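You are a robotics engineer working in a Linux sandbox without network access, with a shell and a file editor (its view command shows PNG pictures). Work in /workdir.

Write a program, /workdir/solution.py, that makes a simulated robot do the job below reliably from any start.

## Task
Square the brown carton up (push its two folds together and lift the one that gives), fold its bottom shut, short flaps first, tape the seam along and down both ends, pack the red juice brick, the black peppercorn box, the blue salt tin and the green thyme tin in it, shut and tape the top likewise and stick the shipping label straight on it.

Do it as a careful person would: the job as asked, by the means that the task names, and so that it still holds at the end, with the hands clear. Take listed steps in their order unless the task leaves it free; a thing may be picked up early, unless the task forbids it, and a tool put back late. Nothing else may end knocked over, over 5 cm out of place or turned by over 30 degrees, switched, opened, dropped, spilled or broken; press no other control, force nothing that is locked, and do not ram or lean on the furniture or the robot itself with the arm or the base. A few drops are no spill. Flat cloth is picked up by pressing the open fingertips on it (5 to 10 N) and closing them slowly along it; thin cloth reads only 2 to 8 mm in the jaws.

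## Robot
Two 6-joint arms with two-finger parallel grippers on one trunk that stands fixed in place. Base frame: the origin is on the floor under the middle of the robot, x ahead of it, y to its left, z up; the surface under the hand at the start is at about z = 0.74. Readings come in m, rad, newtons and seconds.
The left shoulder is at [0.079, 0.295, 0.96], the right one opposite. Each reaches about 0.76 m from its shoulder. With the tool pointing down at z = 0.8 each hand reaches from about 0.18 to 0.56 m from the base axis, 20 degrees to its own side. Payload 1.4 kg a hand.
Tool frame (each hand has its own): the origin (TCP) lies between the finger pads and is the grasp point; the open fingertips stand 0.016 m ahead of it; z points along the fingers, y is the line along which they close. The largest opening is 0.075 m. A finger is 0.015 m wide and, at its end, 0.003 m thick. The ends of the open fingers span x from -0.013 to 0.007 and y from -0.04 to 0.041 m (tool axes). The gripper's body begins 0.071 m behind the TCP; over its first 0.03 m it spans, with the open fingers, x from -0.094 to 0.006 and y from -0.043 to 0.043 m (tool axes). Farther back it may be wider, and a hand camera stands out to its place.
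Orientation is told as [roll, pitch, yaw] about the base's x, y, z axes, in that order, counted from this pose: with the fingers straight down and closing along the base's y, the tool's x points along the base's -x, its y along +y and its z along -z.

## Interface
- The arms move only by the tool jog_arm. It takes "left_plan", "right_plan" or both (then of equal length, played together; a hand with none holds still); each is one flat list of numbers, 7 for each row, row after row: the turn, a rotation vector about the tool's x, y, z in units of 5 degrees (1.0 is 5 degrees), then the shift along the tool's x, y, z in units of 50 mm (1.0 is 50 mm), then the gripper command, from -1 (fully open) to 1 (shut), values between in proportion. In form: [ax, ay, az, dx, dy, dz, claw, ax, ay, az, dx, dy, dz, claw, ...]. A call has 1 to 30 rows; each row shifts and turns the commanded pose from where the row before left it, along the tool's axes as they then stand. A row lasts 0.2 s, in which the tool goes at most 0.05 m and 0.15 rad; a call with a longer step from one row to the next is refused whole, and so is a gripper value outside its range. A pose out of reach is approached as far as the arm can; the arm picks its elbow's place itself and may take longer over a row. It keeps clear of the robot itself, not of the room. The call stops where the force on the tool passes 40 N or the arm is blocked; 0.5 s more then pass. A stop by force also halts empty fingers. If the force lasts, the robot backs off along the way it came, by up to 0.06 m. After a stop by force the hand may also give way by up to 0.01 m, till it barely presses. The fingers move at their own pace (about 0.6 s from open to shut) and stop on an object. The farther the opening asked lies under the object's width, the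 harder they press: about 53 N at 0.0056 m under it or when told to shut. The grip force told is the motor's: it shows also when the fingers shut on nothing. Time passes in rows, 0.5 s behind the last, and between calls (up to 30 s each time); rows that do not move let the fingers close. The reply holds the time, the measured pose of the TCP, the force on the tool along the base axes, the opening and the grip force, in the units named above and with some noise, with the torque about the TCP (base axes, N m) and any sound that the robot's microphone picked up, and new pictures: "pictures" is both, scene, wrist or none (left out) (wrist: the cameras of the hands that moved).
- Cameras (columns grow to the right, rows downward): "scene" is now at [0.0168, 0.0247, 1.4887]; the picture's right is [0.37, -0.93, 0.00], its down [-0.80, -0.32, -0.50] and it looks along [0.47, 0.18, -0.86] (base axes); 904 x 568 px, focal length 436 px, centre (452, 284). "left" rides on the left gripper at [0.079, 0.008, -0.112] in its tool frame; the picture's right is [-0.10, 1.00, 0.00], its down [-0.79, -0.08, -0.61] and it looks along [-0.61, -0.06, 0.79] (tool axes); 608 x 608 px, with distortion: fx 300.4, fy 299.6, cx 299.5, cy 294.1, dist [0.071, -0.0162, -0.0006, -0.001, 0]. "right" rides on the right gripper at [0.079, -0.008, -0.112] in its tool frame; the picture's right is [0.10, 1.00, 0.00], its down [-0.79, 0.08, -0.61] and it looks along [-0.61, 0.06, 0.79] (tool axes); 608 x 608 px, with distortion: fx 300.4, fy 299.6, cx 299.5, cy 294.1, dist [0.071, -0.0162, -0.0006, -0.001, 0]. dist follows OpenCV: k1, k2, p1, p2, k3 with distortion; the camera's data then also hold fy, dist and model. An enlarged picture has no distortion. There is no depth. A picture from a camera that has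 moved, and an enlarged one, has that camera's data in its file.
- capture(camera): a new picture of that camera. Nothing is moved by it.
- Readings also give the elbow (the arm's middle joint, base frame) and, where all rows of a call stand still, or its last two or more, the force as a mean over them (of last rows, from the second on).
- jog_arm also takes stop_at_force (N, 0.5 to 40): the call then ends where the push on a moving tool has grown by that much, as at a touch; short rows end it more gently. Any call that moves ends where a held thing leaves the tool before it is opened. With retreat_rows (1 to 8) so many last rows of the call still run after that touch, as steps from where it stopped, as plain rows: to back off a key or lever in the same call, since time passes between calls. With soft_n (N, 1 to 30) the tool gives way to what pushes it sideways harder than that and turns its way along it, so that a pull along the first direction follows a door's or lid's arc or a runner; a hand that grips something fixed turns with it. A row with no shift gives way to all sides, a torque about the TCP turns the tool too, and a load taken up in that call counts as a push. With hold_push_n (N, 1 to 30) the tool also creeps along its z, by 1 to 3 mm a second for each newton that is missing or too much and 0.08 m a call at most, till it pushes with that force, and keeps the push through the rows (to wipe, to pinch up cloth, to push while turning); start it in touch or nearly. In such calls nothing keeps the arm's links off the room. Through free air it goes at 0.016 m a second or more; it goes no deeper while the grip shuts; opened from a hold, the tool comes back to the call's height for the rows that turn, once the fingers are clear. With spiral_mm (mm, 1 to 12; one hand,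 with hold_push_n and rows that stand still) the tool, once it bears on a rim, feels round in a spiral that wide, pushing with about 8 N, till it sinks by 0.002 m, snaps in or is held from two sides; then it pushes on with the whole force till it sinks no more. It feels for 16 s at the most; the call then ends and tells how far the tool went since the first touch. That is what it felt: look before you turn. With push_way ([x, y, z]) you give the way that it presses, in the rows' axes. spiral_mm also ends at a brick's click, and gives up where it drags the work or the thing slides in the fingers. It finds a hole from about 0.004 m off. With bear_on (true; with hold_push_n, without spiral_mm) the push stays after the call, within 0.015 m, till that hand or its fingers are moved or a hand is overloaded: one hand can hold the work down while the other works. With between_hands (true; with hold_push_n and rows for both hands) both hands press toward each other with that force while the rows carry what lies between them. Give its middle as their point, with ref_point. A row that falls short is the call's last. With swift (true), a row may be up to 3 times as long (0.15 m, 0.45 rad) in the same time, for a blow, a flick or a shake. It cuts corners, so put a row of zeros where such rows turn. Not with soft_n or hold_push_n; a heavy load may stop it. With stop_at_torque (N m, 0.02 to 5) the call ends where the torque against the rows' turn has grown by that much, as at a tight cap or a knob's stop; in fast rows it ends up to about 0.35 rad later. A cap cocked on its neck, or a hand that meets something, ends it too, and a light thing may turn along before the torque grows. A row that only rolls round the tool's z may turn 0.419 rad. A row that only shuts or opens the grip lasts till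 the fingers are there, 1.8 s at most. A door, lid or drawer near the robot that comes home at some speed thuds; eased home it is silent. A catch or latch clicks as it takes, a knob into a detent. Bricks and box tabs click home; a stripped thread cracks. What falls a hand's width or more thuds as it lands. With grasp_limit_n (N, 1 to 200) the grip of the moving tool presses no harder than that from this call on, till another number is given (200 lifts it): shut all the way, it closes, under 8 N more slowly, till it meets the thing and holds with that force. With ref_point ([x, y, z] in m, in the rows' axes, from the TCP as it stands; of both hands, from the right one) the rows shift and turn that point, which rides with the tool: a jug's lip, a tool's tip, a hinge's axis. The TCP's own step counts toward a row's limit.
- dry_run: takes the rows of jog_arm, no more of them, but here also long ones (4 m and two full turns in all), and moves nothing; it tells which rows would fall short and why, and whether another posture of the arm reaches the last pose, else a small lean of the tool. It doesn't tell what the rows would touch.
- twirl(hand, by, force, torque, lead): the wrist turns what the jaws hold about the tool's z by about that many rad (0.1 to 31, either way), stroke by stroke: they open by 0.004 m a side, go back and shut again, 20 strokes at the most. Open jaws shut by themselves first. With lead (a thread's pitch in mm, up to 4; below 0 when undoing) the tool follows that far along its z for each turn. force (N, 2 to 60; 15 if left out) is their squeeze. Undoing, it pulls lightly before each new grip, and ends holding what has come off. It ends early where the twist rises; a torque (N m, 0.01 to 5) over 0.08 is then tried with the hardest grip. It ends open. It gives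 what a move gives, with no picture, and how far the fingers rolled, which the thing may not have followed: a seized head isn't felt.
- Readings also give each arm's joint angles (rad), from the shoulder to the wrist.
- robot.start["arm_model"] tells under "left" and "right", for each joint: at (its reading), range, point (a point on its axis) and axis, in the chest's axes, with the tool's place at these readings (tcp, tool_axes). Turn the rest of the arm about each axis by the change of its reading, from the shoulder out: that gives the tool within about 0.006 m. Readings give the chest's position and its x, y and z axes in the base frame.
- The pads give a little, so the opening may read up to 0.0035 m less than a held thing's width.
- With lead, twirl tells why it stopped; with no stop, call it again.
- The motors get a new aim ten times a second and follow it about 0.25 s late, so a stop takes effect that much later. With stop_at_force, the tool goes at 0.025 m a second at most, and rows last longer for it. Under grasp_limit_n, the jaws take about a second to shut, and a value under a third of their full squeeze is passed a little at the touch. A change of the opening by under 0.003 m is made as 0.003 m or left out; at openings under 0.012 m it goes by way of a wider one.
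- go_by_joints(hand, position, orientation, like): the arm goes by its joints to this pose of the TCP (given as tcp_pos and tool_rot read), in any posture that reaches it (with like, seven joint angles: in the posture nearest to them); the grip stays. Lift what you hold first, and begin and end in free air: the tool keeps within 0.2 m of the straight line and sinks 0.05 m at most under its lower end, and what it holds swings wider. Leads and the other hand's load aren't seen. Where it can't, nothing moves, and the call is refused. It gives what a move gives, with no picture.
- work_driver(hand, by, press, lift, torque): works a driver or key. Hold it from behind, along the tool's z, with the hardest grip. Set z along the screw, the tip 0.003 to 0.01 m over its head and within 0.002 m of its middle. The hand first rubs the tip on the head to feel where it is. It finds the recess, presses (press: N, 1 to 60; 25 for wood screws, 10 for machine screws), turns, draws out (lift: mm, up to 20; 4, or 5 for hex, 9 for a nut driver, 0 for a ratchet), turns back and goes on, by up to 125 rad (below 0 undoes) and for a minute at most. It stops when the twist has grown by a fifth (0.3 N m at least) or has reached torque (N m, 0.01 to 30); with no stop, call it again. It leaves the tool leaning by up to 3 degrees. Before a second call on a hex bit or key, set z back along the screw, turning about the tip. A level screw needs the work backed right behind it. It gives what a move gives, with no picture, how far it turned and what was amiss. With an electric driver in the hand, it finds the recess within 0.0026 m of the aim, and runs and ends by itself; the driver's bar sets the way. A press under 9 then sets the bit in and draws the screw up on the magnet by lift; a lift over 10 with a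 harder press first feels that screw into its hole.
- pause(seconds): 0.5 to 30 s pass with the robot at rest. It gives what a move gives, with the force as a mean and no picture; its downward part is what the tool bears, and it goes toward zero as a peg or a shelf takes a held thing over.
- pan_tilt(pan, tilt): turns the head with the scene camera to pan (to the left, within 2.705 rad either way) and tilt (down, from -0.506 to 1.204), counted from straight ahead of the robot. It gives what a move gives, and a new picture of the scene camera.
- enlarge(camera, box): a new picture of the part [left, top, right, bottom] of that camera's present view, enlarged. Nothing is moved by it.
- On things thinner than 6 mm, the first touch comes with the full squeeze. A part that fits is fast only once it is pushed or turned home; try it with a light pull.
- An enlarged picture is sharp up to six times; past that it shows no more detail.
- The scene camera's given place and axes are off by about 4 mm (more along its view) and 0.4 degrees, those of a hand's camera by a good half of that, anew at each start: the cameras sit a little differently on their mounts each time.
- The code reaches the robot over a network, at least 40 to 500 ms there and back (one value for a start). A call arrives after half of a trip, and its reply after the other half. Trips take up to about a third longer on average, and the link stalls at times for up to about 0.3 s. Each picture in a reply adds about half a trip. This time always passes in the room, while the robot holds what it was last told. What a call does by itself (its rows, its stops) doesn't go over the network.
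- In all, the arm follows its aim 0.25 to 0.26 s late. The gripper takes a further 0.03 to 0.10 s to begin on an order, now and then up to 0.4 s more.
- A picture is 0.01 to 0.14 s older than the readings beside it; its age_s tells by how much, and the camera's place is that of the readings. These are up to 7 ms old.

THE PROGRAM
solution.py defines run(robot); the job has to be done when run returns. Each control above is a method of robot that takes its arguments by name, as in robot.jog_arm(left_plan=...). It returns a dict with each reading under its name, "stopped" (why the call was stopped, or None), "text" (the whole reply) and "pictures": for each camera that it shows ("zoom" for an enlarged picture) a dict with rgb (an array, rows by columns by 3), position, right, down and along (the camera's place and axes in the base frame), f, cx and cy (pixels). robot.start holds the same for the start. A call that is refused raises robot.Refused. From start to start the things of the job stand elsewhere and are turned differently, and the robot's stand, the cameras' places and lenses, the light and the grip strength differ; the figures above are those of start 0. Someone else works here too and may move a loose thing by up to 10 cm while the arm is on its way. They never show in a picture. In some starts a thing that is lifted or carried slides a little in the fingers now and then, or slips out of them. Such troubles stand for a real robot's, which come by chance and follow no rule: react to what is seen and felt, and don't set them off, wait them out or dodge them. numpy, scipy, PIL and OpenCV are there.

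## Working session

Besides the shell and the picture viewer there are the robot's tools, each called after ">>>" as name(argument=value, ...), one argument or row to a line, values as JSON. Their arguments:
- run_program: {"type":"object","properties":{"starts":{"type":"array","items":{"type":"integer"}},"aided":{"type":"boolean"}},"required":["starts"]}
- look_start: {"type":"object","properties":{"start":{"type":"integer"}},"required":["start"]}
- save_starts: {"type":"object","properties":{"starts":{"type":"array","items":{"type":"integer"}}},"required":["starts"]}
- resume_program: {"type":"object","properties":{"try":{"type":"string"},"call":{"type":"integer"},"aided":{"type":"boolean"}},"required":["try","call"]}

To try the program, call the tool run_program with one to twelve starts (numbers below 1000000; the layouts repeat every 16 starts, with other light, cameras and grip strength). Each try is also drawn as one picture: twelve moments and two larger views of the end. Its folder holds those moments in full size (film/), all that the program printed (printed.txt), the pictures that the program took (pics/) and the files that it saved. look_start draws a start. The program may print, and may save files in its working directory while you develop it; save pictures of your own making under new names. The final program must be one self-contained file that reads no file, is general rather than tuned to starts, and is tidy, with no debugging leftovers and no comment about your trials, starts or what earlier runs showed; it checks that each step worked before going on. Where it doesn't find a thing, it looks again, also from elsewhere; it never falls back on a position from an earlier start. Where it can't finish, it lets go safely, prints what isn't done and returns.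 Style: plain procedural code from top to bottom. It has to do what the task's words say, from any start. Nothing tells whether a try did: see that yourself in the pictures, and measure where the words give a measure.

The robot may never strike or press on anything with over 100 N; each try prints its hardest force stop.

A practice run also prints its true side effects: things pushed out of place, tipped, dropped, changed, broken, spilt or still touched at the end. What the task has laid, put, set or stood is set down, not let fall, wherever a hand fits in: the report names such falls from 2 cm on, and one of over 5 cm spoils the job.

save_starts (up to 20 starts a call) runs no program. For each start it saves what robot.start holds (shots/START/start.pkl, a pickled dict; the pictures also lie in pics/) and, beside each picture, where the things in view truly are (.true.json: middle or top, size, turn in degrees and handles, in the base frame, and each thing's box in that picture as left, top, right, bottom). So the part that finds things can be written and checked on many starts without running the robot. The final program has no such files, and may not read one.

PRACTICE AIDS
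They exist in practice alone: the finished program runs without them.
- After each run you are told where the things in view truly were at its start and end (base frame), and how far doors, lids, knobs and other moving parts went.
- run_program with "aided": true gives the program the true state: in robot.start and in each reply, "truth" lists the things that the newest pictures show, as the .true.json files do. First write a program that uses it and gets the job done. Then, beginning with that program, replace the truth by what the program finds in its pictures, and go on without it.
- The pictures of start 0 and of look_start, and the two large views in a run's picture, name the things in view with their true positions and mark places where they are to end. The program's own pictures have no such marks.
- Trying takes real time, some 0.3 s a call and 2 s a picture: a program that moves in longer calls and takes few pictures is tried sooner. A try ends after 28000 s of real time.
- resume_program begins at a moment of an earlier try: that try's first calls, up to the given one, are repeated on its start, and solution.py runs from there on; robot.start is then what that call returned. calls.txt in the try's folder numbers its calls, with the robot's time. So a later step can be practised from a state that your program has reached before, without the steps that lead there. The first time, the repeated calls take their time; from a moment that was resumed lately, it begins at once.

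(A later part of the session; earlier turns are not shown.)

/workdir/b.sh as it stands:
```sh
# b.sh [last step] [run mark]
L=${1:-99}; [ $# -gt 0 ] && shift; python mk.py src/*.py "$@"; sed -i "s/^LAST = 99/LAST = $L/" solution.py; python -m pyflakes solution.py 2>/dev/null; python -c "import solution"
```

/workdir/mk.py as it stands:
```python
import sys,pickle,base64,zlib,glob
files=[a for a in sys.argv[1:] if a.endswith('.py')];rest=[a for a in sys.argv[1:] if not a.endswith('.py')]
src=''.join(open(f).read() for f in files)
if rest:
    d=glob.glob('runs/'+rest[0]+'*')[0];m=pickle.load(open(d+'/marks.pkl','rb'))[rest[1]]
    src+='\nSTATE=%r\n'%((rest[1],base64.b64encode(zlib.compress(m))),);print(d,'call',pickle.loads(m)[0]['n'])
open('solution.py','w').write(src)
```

```bash
cd /workdir && cat src/d_square.py
```

```text
# ---- measuring the carton; its frame K is in its middle, with x toward the left wall and z toward the top
def carton_state(): return S['K'], S['skew'], S['flaps']
def set_carton(K, skew, flaps):
    S.update(K=K, skew=skew, flaps=np.array(flaps, float)); S['things']['carton'] = panels(*carton_state())
def stages(states):
    """The carton's boards, each with a frame for every one of these states."""
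    return [(np.array([b[0] for b in same]), same[0][1]) for same in zip(*[panels(*state) for state in states])]
def resting(K, skew, flaps):
    """The carton's frame, moved up or down till its lowest corner is on the table."""
    return shifted(K, (TABLE - min(at(T, CORNERS * half)[:, 2].min() for T, half in panels(K, skew, flaps))) * Z)
def sheet():
    """The frame of the lying carton's front wall."""
    K = S['K']
    return place(*at(K, V(np.cos(S['skew']), -np.sin(S['skew']), 0) * WIDTH / 2)[:2], heading(K[:3, 2]))
def fit_carton(pic, K, skew, flaps, give_skew, give_flaps, reaches=(48, 32, 16, 8, 5)):
    """The carton's state near this one that best fits the picture, and the share of its outline that does."""
    def state(x):
        a, T = skew + x[3], slid(K, x)
        if abs(K[2, 1]) > 0.7: T[2, 3] = TABLE + BOARD + np.sin(a) * WIDTH / 2
        return T, a, flaps + x[4:].reshape(2, 4)
    give_skew = 0.5 if S['taped'].any() else give_skew
    spread = np.r_[0.02, 0.02, 10 * D, give_skew * D, np.where(S['taped'][:, None], 0.01, give_flaps * np.ones((2, 4))).ravel() * D]
    fits = [fit_outline([pic], 'brown', lambda x: solids(panels(*state(x))), V(0, 0, 0, s * give_skew * D, *[0] * 8), spread, reaches, part=0.6) for s in (0, -1, 1)[:1 + 2 * (give_skew > 2)]]
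    x, share = max(fits, key=lambda f: f[1]); x[4:] *= (spread[4:] > 3.5 * D) | (np.abs(x[4:]) > 6 * D)
    return state(x), share
RIM = np.array([(x, 1, 0, 1, 0, 0) for x in np.linspace(-0.9, 0.9, 20)] + [(x, y, 0, 0, 1, 0) for x in (-1, 1) for y in np.linspace(-0.5, 0.9, 7)])
def rim_shows(pic, boards, k):
    """How well the free rim of one board lies on steps in brightness, where the other boards don't hide it."""
    T, half = boards[k]; P = at(T, RIM[:, :3] * half); uv = pixel(pic, P); normal = unit(pixel(pic, P + 0.001 * RIM[:, 3:] @ T[:3, :3].T) - uv)[:, ::-1] * (1, -1)
    rays = P[:, None] + unit(pic['T'][:3, 3] - P)[:, None] * np.arange(0.005, 0.2, 0.004)[:, None]
    free = np.min([box_gap(b, rays).min(1) for b in boards[:k] + boards[k + 1:]], 0) > 0.0005
    (_, one, clear), (_, two, _) = [edges(dict(pic, hidden=pic['robot']), tone(pic, 'bright'), uv, way * normal, 8) for way in (1, -1)]
    return np.mean(free * clear * (np.minimum(np.maximum(one, two) / 0.3, 1) - 0.4))
def short_flaps(pic, K, skew, flaps):
    """The flaps with the upper short ones put right, as these hardly show in the outline: the near one by its rim, and folded ones by the long flaps on them."""
    end = upper_end(K); near = ends(K)[0]; long = flaps[end, [0, 2]].max() / D
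    angle = max(V(-56, -50, -44, -4, 0, 4, 40, 46, 52) * D, key=lambda a: rim_shows(pic, panels(K, skew, turned(flaps, end, {near: a})), 4 + 4 * end + near))
    if long < 20 and abs(angle - flaps[end, near]) > 25 * D: flaps = turned(flaps, end, {near: angle})
    return turned(flaps, end, {i: np.interp(long, (4, 8, 30, 45, 90), (48, 62, 82, 87, 90)) * D for i in (1, 3) if flaps[end, i] > 25 * D})
def carton_picture(K, half):
    """A close-up of the carton, with what else looks brown hidden: the floor, the walls, the tape roll and the red brick."""
    pic = close_up(K[:3, 3], half); behind = solids([(S['at']['table'] @ offset(0, -0.2, 0), TOP[1] + 0.2 * Y), S['things']['leaflet'][0]])
    pic['robot'] = pic['hidden'].copy(); pic['hidden'] |= 1 - paint(pic, behind) | paint(pic, [body for name in ('gun', 'red juice brick') for body in solids(S['things'].get(name, [])[:1])])
    return pic
def carton_shows(guesses, skew, flaps):
    """Fit the carton's place, its skew and its flaps to a close-up, these within about so many degrees of one of the guesses; gives whether it fits."""
    pic = carton_picture(S['K'], 0.22)
    fits = [fit_carton(pic, *guess, skew, flaps) for guess in guesses]; state, share = fits[np.argmax([f[1] - 0.01 * k for k, f in enumerate(fits)])]
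    P('  shares', np.round([f[1] for f in fits], 2))  # dev
    wide = carton_picture(S['K'], 0.4) if share < 0.7 else None
    for K, *shape in guesses if share < 0.7 else []:
        bodies = solids(panels(np.eye(4), *shape))
        K = max((refine([wide], 'brown', bodies, slid(K, x), 0.035) for x in itertools.product(V(0, -0.07, 0.07), V(0, -0.07, 0.07), V(0, -25, 25) * D)), key=lambda f: f[1])[0]
        pic = carton_picture(K, 0.22); state, share = max((state, share), fit_carton(pic, K, *shape, skew, flaps), key=lambda f: f[1])
    for i in (0, 2, 1, 3) * 2:
        K, a, f = state; end = int(K[2, 2] > 0.7 or S['taped'][0])
        if share > 0.78 or S['taped'][end]: break
        fits = [fit_carton(pic, K, a, turned(f, end, {i: angle * D}), 1, 4, (10, 5)) for angle in range(-60, 91 if i % 2 else 46, 15)]
        state, share = max([(state, share), *[fit for fit in fits if fit[1] > share + 0.02]], key=lambda fit: fit[1] + 0.3 * rim_shows(pic, panels(*fit[0]), 4 + 4 * end + i))
    if share > 0.55: set_carton(*state[:2], short_flaps(pic, *state) if abs(state[0][2, 2]) > 0.7 else state[2])
    report('measured %.2f' % share, pic)  # dev
    return share > 0.55
def measure(skew=1, flaps=1):
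    """Look at the carton, also with the head turned if need be, and then at the loose things."""
    park(); guesses = [carton_state()] + S.pop('before', [])
    for turn in (0, 0.35, -0.35):
        if turn: turn_head(heading(S['K'][:3, 3]) + turn, 1.1)
        if carton_shows(guesses, skew + 10 * abs(turn), flaps + 20 * abs(turn)): break
    else: raise Failed('the carton cannot be made out')
    if turn: turn_head(S['pan'])
    watch()
    return True
def let_go():
    """Take the force off the hands; open the empty ones a little, and draw them back the way that has most room; put back what the others hold."""
    hands = [hand for hand in HANDS if S['held'][hand] is None]
    for hand in S['adrift']: attempt(settle, hand, joints(hand))
    for hand in hands: attempt(play, {hand: [joints(hand)]}, 0.1, {hand: max(S['width'][hand], min(opening(hand) + 0.012, 0.075))}, grasp_limit_n=200)
    for hand in hands:
        T = pose(hand)
        if gap(hand, joints(hand), skip=['arm']) > 0.04: continue
        options = ways(lambda back, up: [shifted(T, d * unit(up * Z - back * T[:3, 2])) for d in (0.03, 0.06)], (1, 0.3), (0, 0.5, 1))
        way, rating = pick(hand, np.eye(4), options, 0.005)
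        if rating > -100: attempt(go, hand, *way)
    for hand in HANDS:
        if S['taken'][hand]: attempt(play, {hand: [joints(hand)]}, 0.1); attempt(put_back, hand)
def attempt(step, *arguments, **named):
    """Do a step; gives what kept it from its end, if anything did."""
    try: step(*arguments, **named)
    except Failed as error:
        P('TROUBLE', error)  # dev
        return str(error)
def persist(step, done, tries=3, strict=False):
    """Do a step till the check after it holds."""
    for _ in range(tries):
        P('STEP', step.__name__, S['n'], round(S['last']['t']))  # dev
        before = carton_state(); trouble = attempt(step); S['before'] = [before]; S.pop('least', None)
        if trouble: let_go()
        good = done(); S.pop('before', None)
        if good and not (trouble and strict):
            S['apart'] = 0.005
            return
    raise Failed(trouble or 'the check after it failed')
def best(*rated):
    """The ways among these that all can be gone."""
    if min(r[1] for r in rated) < S.pop('least', -0.7): raise Failed('the hands cannot reach that')
    return rated
# ---- squaring the carton up
def sheet_room(C):
    """The room round the flat carton in this frame, which has to stay on the table."""
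    return min(clearance([(C @ SHEET[0], SHEET[1])]), inside(at(C, SHEET[0][:3, 3])) - 0.05)
def sheet_path(C, goal):
    """Frames on the flat carton's way to a goal: straight, or with its turn made at a spot that has room for it."""
    a, b = C @ SHEET[0], goal @ SHEET[0]; need = min(sheet_room(C), 0.012) - 0.002
    def path(spot):
        stops = [a, b] if spot is None else [a, frame(a[:3, :3], spot), frame(b[:3, :3], spot), b]
        count = lambda u, v: int(max(norm(u[:3, 3] - v[:3, 3]) / 0.02, norm(logm(u[:3, :3].T @ v[:3, :3])) / 0.1)) + 2
        return [C] + [between(u, v, t) @ inv(SHEET[0]) for u, v in zip(stops, stops[1:]) for t in np.linspace(0, 1, count(u, v))[1:]]
    spots = spread_over(a, V(0.24, 0.24), 0.03); prices = norm(spots - a[:3, 3]) + norm(spots - b[:3, 3])
    spot, rating = search(lambda p: (1 + (sheet_room(T) - need) / 0.01 for T in path(p)[::-1]), [None, *spots], np.r_[0, prices])
    return path(spot), rating
def dragging_ways(path):
    """For each hand, the best way for its open fingertips to ride on the flat carton through these frames."""
    frames = np.array([path[0], *path, path[-1]]); heights = [0.05] + [0.011] * len(path) + [0.05]; other = None
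    spots = [V(x, y, 0) for x in (-0.09, 0, 0.09) for y in (0.065, -0.03, -0.12, -0.21)]; left = lambda p: at(path[len(path) // 2], p)[1]
    for hand in ('right', 'left'):
        spots = sorted(spots, key=left, reverse=hand == 'left'); turn = -heading(frames[len(path) // 2][:3, 0]) / D
        toward = turn + (40 if hand == 'right' else -40)
        options = ways(lambda p, lean, camera: [tool(lean, toward, camera, *p[:2], z) for z in heights], spots[:9], (0, 14, -14), (180, 135, -135, 90, -90))
        W, rating = pick(hand, frames, options, 0.015, width=0.05, touch=['table'], skip=['carton'] + ['arm'] * (other is None), other=other)
        other = ik(hand, W[::2])[0]
        yield W, rating
def drag(path):
    """Drag the flat carton along this path under both hands' fingertips, as far as they can follow it."""
    count, rating = search(lambda n: (r for _, r in dragging_ways(path[:n])), range(len(path), 1, -1), np.linspace(0, 1, len(path) - 1))
    riders = {hand: W for hand, (W, rating) in zip(('right', 'left'), best(*dragging_ways(path[:count])))}
    for hand, W in riders.items(): travel(hand, W[0], 0.05)
    for hand, W in riders.items(): servo(hand, shifted(W[1], 0.012 * Z))
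    play({hand: bear(hand, W[1], -6 * Z) for hand, W in riders.items()}, 0.05)
    play({hand: bear(hand, W[2:-1], -6 * Z + 2.5 * unit(np.diff(W[1:-1, :3, 3], axis=0) + 1e-6)) for hand, W in riders.items()}, 0.05)
    pulls = dict.fromkeys(HANDS, 0)
    for _ in range(4):
        lags = {hand: (W[-2][:3, 3] - tip(hand)) * V(1, 1, 0) for hand, W in riders.items()}
        if max(map(norm, lags.values())) < 0.004: break
        pulls = {hand: pulls[hand] + unit(lag) * min(250 * norm(lag), 2) for hand, lag in lags.items()}
        play({hand: bear(hand, W[-2], -6 * Z + 2.5 * unit((W[-2] - W[-3])[:3, 3] + 1e-6) + pulls[hand]) for hand, W in riders.items()}, 0.05)
    loc(path[count - 1], 'dragged')  # dev
    play({hand: bear(hand, W[-2:]) for hand, W in riders.items()}, 0.08)
    set_carton(lying(path[count - 1], S['skew']), S['skew'], S['flaps'])
def pinch(half, side, slant, along, flip):
    """A pose in a flap's frame with the jaws near its corner, slanted from along the hinge toward the hinge."""
    z = V(-side * np.cos(slant * D), -np.sin(slant * D), 0)
    return frame(axes(z, np.cross(z, Z) * flip), V(side * (half - 0.018 - along), FLAP / 2 - 0.018, 0) + 0.012 * z)
def feel_flap(hand):
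    if not 0.001 < opening(hand) < 0.006: raise Failed('the flap is not in the hand')
def grab_flap(hand): jaws(hand, 0); feel_flap(hand)
def turned(flaps, end, angles):
    flaps = flaps.copy()
    for i, a in angles.items(): flaps[end, i] = a
    return flaps
def raised(C, skew, angle=88):
    """The lying carton's state with these degrees of skew, and the back bottom flap raised by so many."""
    return lying(C, skew * D), skew * D, turned(S['flaps'], 0, {2: -angle * D})
def back_flap(*state): return panels(*raised(*state))[6][0]
def flap_edge(angle): return V(0.003 - HEIGHT / 2 - FLAP * np.cos(angle * D), -0.2, 0.006 + FLAP * np.sin(angle * D))
def from_below(R, p): return frame(R, p + np.sign(R[2, 1]) * R[:, 1] * 0.02)
def opening_ways(C):
    """The right hand's way under the back flap and over with it, and the left hand's onto the back wall, onto the front flap, and to the left fold."""
    flaps = [back_flap(np.eye(4), *state) for state in ((2, 42), (2, 65), (2,), (30,), (60,), (85,), (105,), (120,), (135,), (88, 45))]
    def way(flip, toward, slant, lean):
        R = aim_axes(lean * D, toward * D, (toward + 90 * flip) * D); grip = pinch(0, -1, slant, 0.032, flip) @ offset(0, 0, -0.002)
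        return [from_below(R, p) for p in (V(-0.145, -0.2, 0.04), V(-0.145, -0.2, 0), flap_edge(42))] + [F @ grip for F in flaps] + [flaps[-1] @ grip @ offset(0, 0, -0.045)]
    W, rating = pick('right', C, ways(way, (1, -1), (0, 12, -12, 24), (90, 78, 102, 66, 114, 126), (48, 54)), 0.015, width=0.04, touch=['table'], skip=['arm', 'carton']); Q = ik('right', W)[0]
    yield W, rating
    presses = ways(lambda y, lean, toward, camera: [tool(lean, toward, camera, -0.015, y, z) for z in (0.05, 0.011)], (-0.1, -0.085, -0.07), (12, 20, 26), (-60, -30, -90), (180, 135, -135, 90, -90))
    yield pick('left', C, presses, 0.02, width=0.04, touch=['table'], skip=['carton'], other=[*Q[:4], ik('right', shifted(W[2], C[:3, :3] @ V(0.02, 0.005, 0.02)))[0]])
    pins = ways(lambda x, y, lean, toward, camera: [tool(lean, toward, camera, x, y, 0.004) @ offset(0, 0, -back) for back in (0.09, 0, 0, 0, 0, 0, 0, 0.09)], (-0.098, -0.108), (-0.07, -0.064), (48, 54, 42), (0, -12, -24, 12), (90, -90))
    yield pick('left', C, pins, 0.008, width=0, touch=['table', 'carton'], other=Q[5:10], carton=stages([raised(C, skew) for skew in (2, 2, 15, 30, 45, 75, 102, 58)]))
    stops = ways(lambda lean, toward, camera, x: [tool(lean, toward, camera, x, 0.114 + y, z) for y, z in ((0.03, 0.07), (0, 0), (0.05, 0.08))], (45, 50, 40), (-90, -75, -60, -45), (-90, -120, 180), (-0.03, 0, -0.06))
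    yield pick('left', C, stops, 0.008, width=0, touch=['table', 'carton'], other=Q[7:10], carton=stages([raised(C, skew) for skew in (58, 102, 102)]))
def opening_rating(C):
    yield min(sheet_room(C), inside(at(C, [(-0.14, -0.2, 0), (-0.11, -0.07, 0), (-0.06, 0.115, 0)]))) / 0.015
    yield from (clearance(panels(*raised(C, skew))) / 0.015 for skew in (135, 90))
    yield from (r for _, r in opening_ways(C))
def opening_spots():
    """The frames that the flat carton may be opened in, and their prices."""
    C = sheet(); spots = [C] + [place(*p) for p in itertools.product(np.arange(0.42, 0.57, 0.02), np.arange(-0.13, 0.13, 0.025), np.arange(-32, 33, 8) * D)]
    return spots, np.array([0] + [0.3 + 0.5 * norm((T - C)[:3, 3]) + 0.1 * norm(T[:3, 0] - C[:3, 0]) + 2 * abs(T[0, 3] - 0.485) for T in spots[1:]])
def flap_is_up(): return S['flaps'][0, 2] < -30 * D
def place_sheet():
    """Bring the lying carton to where both hands can work on it."""
    goal, rating = make_room(opening_rating, *opening_spots())
    P('  opening spot', np.round(goal[:2, 3], 3), round(heading(goal[:3, 0]) / D), round(rating, 2))  # dev
    for moves in range(4):
        if min(opening_rating(sheet())) > min(rating, 0.8) - 0.3 - 0.2 * moves: return
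        if S['skew'] > 12 * D or flap_is_up(): move_carton(lying(goal, S['skew']), 0)
        else: drag(sheet_path(sheet(), goal)[0])
        measure()
def raise_flap(C, above, low, grip, up, down):
    """Hold the flat carton down, lift the back flap by its edge, and pinch it; gives the frame in which the carton then lies."""
    travel('left', up, 0.04); servo('left', shifted(down, 0.012 * Z)); push('left', down, -14 * Z); anchor = tip('left')
    def slip(): return (tip('left') - anchor) * V(1, 1, 0)
    def spot(*p): return from_below(low[:3, :3], at(C, *p) + slip())
    travel('right', above, 0.04); servo('right', shifted(low, 0.012 * Z)); push('right', low, -3 * Z, 0.04); floor = tip('right')[2] - low[2, 3]
    go('right', shifted(low, 0.012 * Z))
    for x in (-0.14, -0.13, -0.12):
        servo('right', spot(x, -0.2, floor + 0.003), speed=0.03, limit=5)
        loc(C, 'slide %.4f' % floor)  # dev
    flat = S['flaps'][0, 2] > -6 * D; push('right', pose('right'), 3.5 * flat * C[:3, 0] - 1.5 * Z)
    error = (C[:3, :3].T @ (tip('right') - spot(flap_edge(0))[:3, 3]) + V(0.003, 0, 0.003)) * V(flat, 0, 1)
    loc(C, 'edge'); P('  error', np.round(error, 4))  # dev
    for angle in (8, 18, 30, 42, 30):
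        servo('right', spot(flap_edge(angle) + error + min(angle, 18) * 0.0002 * X), limit=10)
        loc(C, 'flap')  # dev
    moved = slip() + C[:3, 0] * error[0]; servo('right', shifted(grip, moved), limit=6); grab_flap('right')
    C = shifted(C, moved); set_carton(*raised(C, 2, 42)); lift_off('left', shifted(down, slip()))
    return C
def lead(C, grip, skew, force, way):
    """Take the pinched back wall to this skew with this force, and with more of it along this way while it lags."""
    T = back_flap(C, skew) @ grip; A = C[:3, :3]
    for more in (0, 2, 4, 6, 8):
        push('right', T, A @ (force + more * way), 0.08); feel_flap('right')
        loc(C, 'lead %d %d' % (skew, more))  # dev
        if dot(T[:3, 3] - tip('right'), A @ along_arc(skew)) < 0.01: return
    raise Failed('the walls do not give')
def along_arc(skew): return V(0, np.sin(skew * D), np.cos(skew * D))
def lift_wall(C, grip, skew, near, pin):
    """Pin the front flap on the table, and lift the back wall, so that the walls part; gives the frame in which the carton then lies."""
    travel('left', near, 0); go('left', shifted(pin, 0.012 * Z)); servo('left', shifted(pin, 0.008 * Z), limit=5); push('left', pin, -16 * Z); anchor = tip('left')
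    loc(C, 'pinned')  # dev
    for angle in [a for a in (15, 30, 45, 60, 75, 90, 102) if a > skew]:
        play({'left': bear('left', pin, -16 * Z - 4 * np.sin(angle * D) * C[:3, 1]), 'right': bear('right', back_flap(C, angle - 8) @ grip, 4 * C[:3, :3] @ along_arc(angle))}, 0.08)
        lead(shifted(C, (tip('left') - anchor) * V(1, 1, 0)), grip, angle, 5 * along_arc(angle), along_arc(angle))
    moved = (tip('left') - anchor) * V(1, 1, 0); C = shifted(C, moved); pin = shifted(pin, moved)
    play({'left': bear('left', [pin] * 3, -14 * Z), 'right': bear('right', [back_flap(C, angle) @ grip for angle in (88, 73, 58)])}, 0.08); set_carton(*raised(C, 58))
    loc(C, 'back')  # dev
    push('left', pin, 0 * Z); go('left', shifted(pin, 0.01 * Z), shifted(near, moved))
    return C
def push_folds(C, grip, above, stop, away):
    """Push the upper fold toward the lower one, against the left hand, and press it on over so far that the walls spring back to square."""
    A = C[:3, :3]; travel('left', above, 0); servo('left', shifted(stop, 0.015 * Z)); push('left', stop, A @ V(0, -1, -5)); C = shifted(C, 0.006 * A[:, 1])
    for angle, force in ((72, 4), (88, 6), (102, 8)):
        way = unit(0.085 * Y - (back_flap(np.eye(4), angle) @ grip)[:3, 3] * V(0, 1, 1)); push('left', stop, A @ V(0, -0.5 * force, -5)); lead(C, grip, angle, force * way, way)
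    play({'left': bear('left', stop, -A[:, 1]), 'right': bear('right', back_flap(C, 106) @ grip, A @ V(0, 2.2, -12))}, 0.08); go('left', shifted(stop, A @ V(0, 0.015, 0.015)), away)
    set_carton(*raised(C, 106)); park('left')
    for angle in (116, 126): lead(C, grip, angle, V(0, 1, -9), -Z)
    attempt(lead, C, grip, 133, V(0, 1, -9), -Z); feel_flap('right'); call('pause', seconds=25)
    play({'right': bear('right', [back_flap(C, angle) @ grip for angle in (126, 109, 92)], np.outer((-5, -3, -2), Z))}, 0.08)
    push('right', [back_flap(C, 90, angle) @ grip for angle in (66, 45)], -2 * Z); jaws('right', 0.03); go('right', back_flap(C, 90, 45) @ grip @ offset(0, 0, -0.045))
    set_carton(*raised(C, 92, 45))
def open_carton():
    """Pinch the back flap and turn it upright; lift the back wall by it, and push the two folds together."""
    place_sheet(); C = start = sheet(); skew = S['skew'] / D; W, presses, pins, stops = [way for way, _ in best(*opening_ways(C))]; grip = inv(back_flap(C, 2, 42)) @ W[3]
    if flap_is_up():
        T = back_flap(C, skew, 42) @ grip; pinch_flap('right', T @ offset(0, 0, -0.045), T, 0.055)
    else: C = raise_flap(C, *W[:2], W[3], *presses); travel('left', shifted(pins[0], 0.1 * C[:3, 1] + 0.05 * Z), 0)
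    loc(C, 'pinched')  # dev
    for angle in (58, 74, 88):
        T = back_flap(C, skew, angle) @ grip; push('right', T, -6 * Z, point=at(inv(T), at(C, 0, -0.2 + WIDTH * (1 - np.cos(skew * D)), 0)))
        loc(C, 'turn')  # dev
    feel_flap('right'); C = shifted(C, (tip('right') - T[:3, 3]) * V(1, 1, 0)); set_carton(*raised(C, skew))
    if skew < 50: C = lift_wall(C, grip, skew, *(C @ inv(start) @ pins[:2]))
    push_folds(C, grip, *(C @ inv(start) @ stops))
def squared():
    """Whether the carton is about square, whichever state a try has left it in."""
    guesses = [raised(sheet(), *state) for state in ((90, 45), (55, 45), (25, 45), (2, 45), (2, 20), (2, 0))]; set_carton(*min(guesses, key=lambda guess: abs(guess[1] - S['skew']) + abs(guess[2] - S['flaps']).max() / 10)); S['before'] = guesses
    return measure(10, some_flaps(0, [2], 10)) and 81 * D < S['skew'] < 103 * D
def some_flaps(end, which, degrees): return turned(np.ones((2, 4)), end, {i: degrees if i in which else 3 for i in range(4)})
def square_up():
    measure(); persist(open_carton, squared, 4); S['busy'] = []
```

```bash
cd /workdir && cat src/h_pack.py
```

```text
# ---- packing
FLOOR = TABLE + 2 * BOARD + 0.001
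SLOTS = {'red juice brick': (-0.05, 0.034), 'black peppercorn box': (-0.05, -0.034), 'blue salt tin': (0.035, 0.034), 'green thyme tin': (0.035, -0.034)}
def bending_ways(K, flaps, i, angle):
    boards = panels(K, S['skew'], flaps); F, half = boards.pop(8 + (i + 2) % 4)
    steps = [turned(flaps, 1, {i: a}) for a in np.linspace(flaps[1, i], angle * D, 9)]
    def way(*how):
        T = pinch(half[0], *how)
        return [shifted(T, -0.05 * T[:3, 2]), T]
    R, rating = pick('right', F, ways(way, (1, -1), (120, 105, 135), half[0] - V(0.012, 0.027), (1, -1)), 0.012, width=0.03, skip=['arm'], carton=boards); yield R, rating, steps
    pitches = [(p, q) for p in (0, -10, -20, -30) for q in (-20, -30)]
    L, rating = sweep('left', K, i, steps, 0.02, 0.058, pitches, ROLLS, (0, -0.02, 0.02), R, V(-0.04, 0, 0.13) if i % 2 else V(0, 0, 0.09), -1); yield L, rating, steps
def bend_flap(i, angle):
    """Hold the carton by the opposite top flap, and bend this one outward to this angle, from which it springs back."""
    K = S['K']; ((above, hold), _, steps), (L, _, _) = best(*bending_ways(K, S['flaps'], i, angle))
    pinch_flap('right', above, hold); travel('left', L[0], 0.02); follow(K, {'left': (i, L, 0.02, 5 if i % 2 else 7)}, steps, hold, -1)
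    go('left', L[-3], L[-4], L[-5], L[-1]); push('right', hold, 0 * Z); jaws('right', 0.03); go('right', above)
    set_carton(K, S['skew'], turned(steps[-1], 1, {i: angle / 2 * D}))
def bend(i, angle):
    work(lambda: bend_flap(i, angle), lambda: measure(1, some_flaps(1, [i], 10)) and S['flaps'][1, i] < -25 * D)
def item_grip(half, grasp, turn=0):
    """The hand's pose in an item's frame: the jaws close along its y, on its upper part."""
    lean, along, twist = grasp
    return frame(rz(turn * D), 0 * Z) @ tool(lean, twist, 180, (half[0] - half[1]) * along, 0, half[2] - 0.017)
def item_balls(half): return np.column_stack([np.vstack([CORNERS, CORNERS[::2] * V(1, 0, 1), CORNERS[::2] * V(0, 1, 1)]) * (half - 0.006), np.full(16, 0.006)])
def jaws_for(half): return min(2 * half[1] + 0.022, 0.075)
# A grasp is the fingers' lean, their place along the item and their twist; the awkward ones only serve to move an item.
GRASPS = [(lean, 0.5, 0) for lean in (0, 8, 15, 22, -8, 32)]
AWKWARD = [(lean, along, twist) for twist in (0, 14, -14) for along in (0.5, -1) for lean in (-24, 15, 28, 40)]
HOLDS = list(itertools.product(GRASPS, HANDS))
def taking_way(name, G, grasp, hand):
    """The best way down onto this item in this frame, by this grasp."""
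    half = S['things'][name][0][1]; turns = range(0, 360, 20) if abs(half[0] - half[1]) < 0.001 else (0, 180)
    return pick(hand, G, ways(lambda t: [shifted(item_grip(half, grasp, t), z * Z) for z in (0.08, 0)], turns), 0.008, width=jaws_for(half), skip=[name])
def out_from_under(G, half):
    """The step that takes an item out from under the label's free end."""
    P = at(inv(S['at']['label']) @ G, GRID * half); under = (np.abs(P[:, 1]) < 0.056) & (P[:, 0] < 0)
    return -S['at']['label'][:3, 0] * (P[under, 0] + LABEL[0] / 2 + 0.012).max(initial=0)
def take_item(name, grasp, hand):
    G, half = S['things'][name][0]; (_, grip), _ = best(taking_way(name, G, grasp, hand))[0]
    take(hand, name, inv(G) @ grip, jaws_for(half), 2 * half[1], 10); carry(hand, inv(item_grip(half, grasp)), item_balls(half)); S['load'][hand] = Z, 0 * Z
    T = shifted(pose(hand), out_from_under(G, half)); go(hand, shifted(T, 0.008 * Z), shifted(T, 0.08 * Z))
def any_grasp(name, G, hands=HANDS):
    """The best grasp and hand for this item in this frame, and their rating."""
    choices = [(grasp, hand) for grasp in GRASPS + AWKWARD for hand in hands]
    return search(lambda how: [taking_way(name, G, *how)[1]], choices, np.arange(len(choices)) * 0.005)
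def bulk(name): return box(S['K'], LENGTH + 2 * BOARD, WIDTH + 2 * BOARD, HEIGHT) if name == 'carton' else S['things'][name][0]
def shoving_width(name): return min(2 * bulk(name)[1][1] - 0.025, 0.07)
def shoving_way(name, axis, far, force, hand):
    """The best way for both fingertips to push a thing so far with this force, on the side that faces away from this axis."""
    G, half = bulk(name); along = unit(force * V(1, 1, 0)); step = far * along; behind = G[:3, 3] - half[2] * Z - along * (dot(np.abs(axis @ G[:3, :3]), half) + 0.005) / dot(along, axis)
    stops = (0, 0.015, 0.09), (0, 0.015, 0), *[(part, 0, 0) for part in np.linspace(0, 1, 3 + 2 * (far > 0.09))], (1, 0.015, 0), (1, 0.015, 0.045), (1, 0.015, 0.09)
    def way(pitch, roll, camera, height):
        R = rz(heading(axis)) @ rx(roll * D) @ aim_axes(pitch * D, 0, camera * D); flank = (2 - height) * half[2] * max(-np.tan(pitch * D), 0)
        return [frame(R, behind + part * step - (back + flank) * axis + height * half[2] * Z - up * unit(R[:, 2] - 0.5 * Z)) for part, back, up in stops]
    options = ways(way, (55, 45, 30, 15, 0, -10, -20), ROLLS, (0, 180), (0.7, 1, 1.35))
    # Fingers that lean back and aside at once bear unevenly on the thing's upper edge, and turn it.
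    options[1].reshape(7, 7, 2, 3)[5:, 1:] += 0.005
    moving = [(np.array([shifted(T, part * step) for part, _, _ in stops]), half) for T, half in S['things'][name]]
    return pick(hand, np.eye(4), options, 0.004, 0.9 * force, width=shoving_width(name), skip={name} - {'carton'}, touch=['carton'], tips=8, carton=moving + S['things']['carton'] * (name != 'carton'))
def shove(name, axis, far, force, hand):
    """Push a thing along the table with about this force, harder while it lags, and sideways while it strays."""
    (near, behind, *on, back, _, off), _ = best(shoving_way(name, axis, far, force, hand))[0]; step = (on[-1] - on[0])[:3, 3]; aside = np.cross(Z, axis); steer = 0
    P('  shove', name, hand, np.round(step, 3), round(_, 1))  # dev
    travel(hand, near, shoving_width(name)); go(hand, between(near, behind, 0.8)); servo(hand, behind, limit=5); part = 0.7
    for T in on:
        while True:
            push(hand, T, part * force + steer * norm(force) * aside, 0.04); lag = T[:3, 3] - tip(hand); steer = np.clip(steer + 6 * dot(lag, aside), -0.3, 0.3)
            P('    lag', np.round([dot(lag, axis), dot(lag, aside), lag[2]], 3), round(part, 2), round(steer, 2))  # dev
            if part > 1.35 or dot(lag, axis) < 0.004: break
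            part += 0.12
    loc(on[-1], 'shoved')  # dev
    if name == 'carton': set_carton(shifted(S['K'], step), S['skew'], S['flaps'])
    else: set_thing(name, shifted(S['at'][name], step))
    push(hand, back, 0 * Z); go(hand, off)
def shove_item(name):
    """Push an item that cannot be gripped where it lies along the table, to where it can."""
    G, half = S['things'][name][0]; choices = [(level(a * D), far, 2 * level(a * D), hand) for far in (0.04, 0.08, 0.12) for a in range(0, 360, 15) for hand in HANDS]
    def rate(how):
        T = shifted(G, how[0] * how[1]); yield min(inside(T[:3, 3]) - 0.04, clearance([(between(G, T, t), half) for t in (0.33, 0.67, 1)], name) + 0.004) / 0.008
        yield any_grasp(name, T)[1]
        yield shoving_way(name, *how)[1]
    shove(name, *search(rate, choices, [3 * how[1] for how in choices])[0]); park(); locate(name)
# About where the carton will stand open for packing.
PACKING = place(0.44, -0.03, 160 * D) @ offset(0, 0, HEIGHT / 2 + BOARD)
def handy(name, G):
    """How well an item in this frame can be taken while the carton stands open for packing."""
    things = S['things']; S['things'] = dict(things, carton=panels(PACKING, 90 * D, V((90, 90, 90, 90), (-45, -52, 0, 0)) * D))
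    rating = min(box_gap(b, G[:3, 3])[0] for b in S['things']['carton']) / 0.08, search(lambda how: [taking_way(name, G, *how)[1]], HOLDS[:8], np.zeros(8))[1]; S['things'] = things
    return min(rating)
def aloof(G):
    """How well an item in this frame keeps out of the room that the opening will take up."""
    return min([box_gap(b, G[:3, 3])[0] for b in S['busy']], default=1) / 0.04 - 1
def is_free(p, name):
    """Whether this spot is one that the right hand could put a small item on, were this item gone."""
    return 0.22 < norm((p - BASE['right'])[:2]) < 0.56 and inside(p) > 0.045 and aloof(offset(*p)) > 0.3 and clearance([box(offset(*p), 0.05, 0.05, 0.03)], name) > 0.02
def move_item(name, work):
    """Set an item down on a free spot, far from the place of the work, and handy for packing if there is such a spot; else where the other hand can take it on."""
    def carry_item():
        locate(name)
        if any_grasp(name, S['things'][name][0][0])[1] < 0: shove_item(name)
        G, half = S['things'][name][0]; grasps = {hand: any_grasp(name, G, [hand]) for hand in HANDS}; choices, prices = [], []
        def rate(how):
            T, grasp, hand = how
            yield min(grasps[hand][1] + 0.3, max(aloof(T), 0.3))
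            yield min(inside(T[:3, 3]) - 0.04, clearance([(shifted(T, half[2] * Z), half), (T, half)], name) - 0.015) / 0.02
            yield taking_way(name, T, grasp, hand)[1]
            yield max(handy(name, T), 0.4)
            if aloof(T) < 0: yield max(0.05, *[taking_way(name, T, plain, OTHER[hand])[1] - 0.6 for plain in GRASPS[:3]])
        spots = spread_over(S['at']['table'] @ offset(0, 0, half[2]), TOP[1], 0.025); free = spots[[is_free(p, name) for p in spots]]
        for ((grasp, hand), _), p in itertools.product(grasps.values(), spots):
            for turn in (0, 0.6, -0.6)[:1 + 2 * int(half[0] > half[1])] * int(0.22 < norm((p - BASE[hand])[:2]) < 0.56):
                choices.append((frame(rz(heading(p - BASE['left' if p[1] > -0.15 else 'right']) + turn), p), grasp, hand))
                waste = sum(box_gap((choices[-1][0], half), free) < 0.05) / (len(free) + 10) + (norm(p - G[:3, 3]) < 0.06)
                prices.append(0.5 - min(norm(p[:2] - work[:2, 3]), 0.45) + 0.4 * waste + 0.02 * min((GRASPS + AWKWARD).index(grasp), 8) + 0.03 * (hand == 'right'))
        (goal, grasp, hand), rating = search(rate, choices, prices); (_, down), _ = best(taking_way(name, goal, grasp, hand))[0]
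        P('  item', name, hand, np.round(G[:2, 3], 3), np.round(goal[:2, 3], 3), grasp, round(rating, 2))  # dev
        if rating < 0: raise Failed('there is no free spot for the %s' % name)
        take_item(name, grasp, hand); _, G, T = S['taken'][hand]; S['taken'][hand] = name, down @ inv(T) @ G, down; put_back(hand)
    def seen():
        park(); locate(name)
        return True
    persist(carry_item, seen, 4, strict=True)
def plan_room(rate, choices, prices):
    """The best choice, its rating, and the items that have to be moved for it, if that helps much."""
    choice, rating = search(rate, choices, prices); items = {name: S['things'].pop(name) for name in ITEMS if name in S['things'] and rating < 0.75}; in_the_way = []
    other, better = search(rate, choices, prices) if items else (choice, rating)
    if better > rating + 0.25:
        choice, rating = other, better
        for name in items:
            S['things'][name] = items[name]
            if search(rate, [choice], [0])[1] < rating - 0.15: in_the_way.append(name); del S['things'][name]
    S['things'].update(items)
    return choice, rating, in_the_way
def make_room(rate, choices, prices, work=None):
    """The best choice and its rating, with the items moved away from the place of the work, or else from the chosen frame."""
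    choice, rating, in_the_way = plan_room(rate, choices, prices)
    for name in in_the_way: move_item(name, choice if work is None else work)
    return choice, rating
def floor(): return frame(rz(heading(np.sign(S['K'][0, 0]) * S['K'][:3, 0])), V(*S['K'][:2, 3], FLOOR))
def slots(name):
    """The places for an item, on the carton's floor or on what is packed, and their prices; its own corner is cheapest."""
    own = V(*SLOTS[name], 0); free = [V(x, y, 0) for x in (-0.065, -0.05, -0.025, 0, 0.02, 0.035, 0.05, 0.065) for y in (0.034, -0.034)]
    tops = [at(inv(floor()), at(T, 0, 0, half[2])) for T, half in S['packed'].values() if T[2, 3] < FLOOR + 0.03]
    prices = V(*[(norm(p - own) > 0) * 0.3 + norm(p - own) for p in free], *[0.55] * len(tops))
    return free + tops, prices + [0.5 * sum(norm(p - tried) < 0.03 for tried in S['blocked']) for p in free + tops]
def packing_ways(name, slot, grasp, hand):
    """The best way to take this item by this grasp, and to set it on this place in the carton."""
    G, half = S['things'][name][0]; grip = item_grip(half, grasp)
    yield taking_way(name, G, grasp, hand)
    def way(tilt, pitch, turn, du, lean):
        T = frame(rx(tilt * D) @ ry(pitch * D) @ rz(turn * D), slot + V(du, 0, half[2] + 0.015)) @ grip; entry, mouth = tool(lean, 0, 180, -0.06, 0, 0.207), tool(lean, 0, 180, -0.02, 0, 0.152)
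        over = shifted(T, V(0, -T[1, 2] * 0.03, 0.04))
        return [entry, mouth, between(mouth, over, 0.6), over, T]
    options = ways(way, np.copysign(V(12, 17, 22), slot[1]), (0, 6, -6, 12), (0, 10, -10), (0, 0.006, -0.006), (15, 25)); carry(hand, inv(grip), item_balls(half))
    rated = pick(hand, floor(), options, 0.01, width=2 * half[1] + 0.008, skip=[name]); carry(hand, None, None)
    yield rated
def put_in(name):
    """Take an item gently, and set it down in its corner of the carton."""
    def plan(): return search(lambda how: (r for _, r in packing_ways(name, slot, *how)), HOLDS, [0.02 * GRASPS.index(grasp) + 0.2 * (grasp[0] > 30) + 0.1 * HANDS.index(hand) for grasp, hand in HOLDS])
    def fit(slot): return search(lambda grasp: [list(packing_ways(name, slot, grasp, 'left'))[1][1]], GRASPS[:3], np.arange(3) * 0.1)[1]
    def lower():
        go(hand, way[1]); servo(hand, way[1], 1); go(hand, *way[2:4], speed=0.08); servo(hand, way[3], limit=6)
        go(hand, way[4], speed=0.05); push(hand, shifted(way[4], -0.012 * Z), -3 * Z); T = pose(hand) @ inv(item_grip(half, grasp))
        loc(np.eye(4), name)  # dev
        if T[2, 3] > FLOOR + slot[2] + half[2] + 0.022 or opening(hand) < half[1]: raise Failed('the %s does not get to the bottom' % name)
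        release(hand, 2 * half[1] + 0.01); S['packed'][name] = frame(rz(heading(T[:3, 0])), V(*T[:2, 3], FLOOR + slot[2] + half[2])), half
        P('   item', TR.get(name), np.round(T[:3, 3], 3))  # dev
    locate(name); slot = search(lambda slot: [fit(slot) + 0.75], *slots(name))[0]; room = fit(slot); (grasp, hand), rating = plan()
    P('  slot', name, slot, round(room, 2), hand, grasp, round(rating, 2))  # dev
    if rating < min(0.5, room - 0.25): move_item(name, S['K']); (grasp, hand), rating = plan()
    _, (way, _) = best(*packing_ways(name, slot, grasp, hand)); half = S['things'][name][0][1]
    take_item(name, grasp, hand); travel(hand, way[0], speed=0.15); trouble = attempt(lower)
    go(hand, *[T for T in way[:0:-1] if T[2, 3] > tip(hand)[2] - 0.015], way[0])
    if trouble: S['blocked'].append(slot); raise Failed(trouble)
# The items' red and blue against their green, as logarithms, beyond those of the card.
TINTS = {None: (0, 0), 'red juice brick': (0.7, 0.3), 'black peppercorn box': (-0.2, 0.28), 'blue salt tin': (-0.55, 0.6), 'green thyme tin': (-0.5, 0)}
def seen_inside(pic):
    """The boxes round the items that show on the carton's floor."""
    F = floor() @ offset(-0.09, -0.07, 0); grid = np.stack(np.meshgrid(np.arange(180), np.arange(140), [34]), -1)[:, :, 0] / 1000; found = {}
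    tint = np.log(sample(cv2.GaussianBlur(pic['rgb'], (0, 0), 1.5), pixel(pic, at(F, grid))) + 4); tint = tint[..., ::2] - tint[..., 1:2]; tint -= np.median(tint, (0, 1))
    nearest = norm(tint[:, :, None] - np.array(list(TINTS.values()))).argmin(-1); taken = np.zeros(nearest.shape, np.uint8)
    for name in ITEMS:
        mask = np.uint8(cv2.blur(np.float32(nearest == list(TINTS).index(name)) * (1 - taken), (15, 15)) > 0.4)
        for rim in cv2.findContours(mask, cv2.RETR_EXTERNAL, cv2.CHAIN_APPROX_SIMPLE)[0]:
            if cv2.contourArea(rim) < 650: continue
            middle, size, turn = cv2.minAreaRect(rim); height = 2 * S['kind'][name][1]; cv2.drawContours(taken, [rim], -1, 1, cv2.FILLED); cv2.drawContours(taken, [rim], -1, 1, 7)
            found[name] = box(F @ frame(rz(turn * D), V(*middle, height * 500) / 1000), *V(*size) / 1000, height)
    return found
def is_packed(name):
    """Look into the carton, and note where the items have come to lie."""
    park(); seen = seen_inside(close_up(S['K'][:3, 3], 0.14))
    P('  inside', *[(n[:3], np.round(at(inv(floor()), T[:3, 3])[:2], 3), np.round(half[:2] * 2, 3)) for n, (T, half) in seen.items()])  # dev
    for n in seen.keys() & {name, *S['packed']}:
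        if n not in S['packed'] or S['packed'][n][0][2, 3] - S['packed'][n][1][2] < FLOOR + 0.02: S['packed'][n] = seen[n]; S['at'].pop(n, None); S['things'].pop(n, None)
    S['things']['packed'] = list(S['packed'].values())
    return measure() and name in S['packed']
def pack():
    """Spread the top flaps that are in the way, and put the items in."""
    S['packed'] = {}; bend(sides(S['K'], (0, 2))[0], -85); bend(ends(S['K'])[0], -110)
    mark('spread')  # dev
    for name in SLOTS: S['blocked'] = []; work(lambda: put_in(name), lambda: is_packed(name))
    del S['things']['packed']
```

```bash
cd /workdir && sh b.sh && grep -c "" solution.py
```

```text
1729
```

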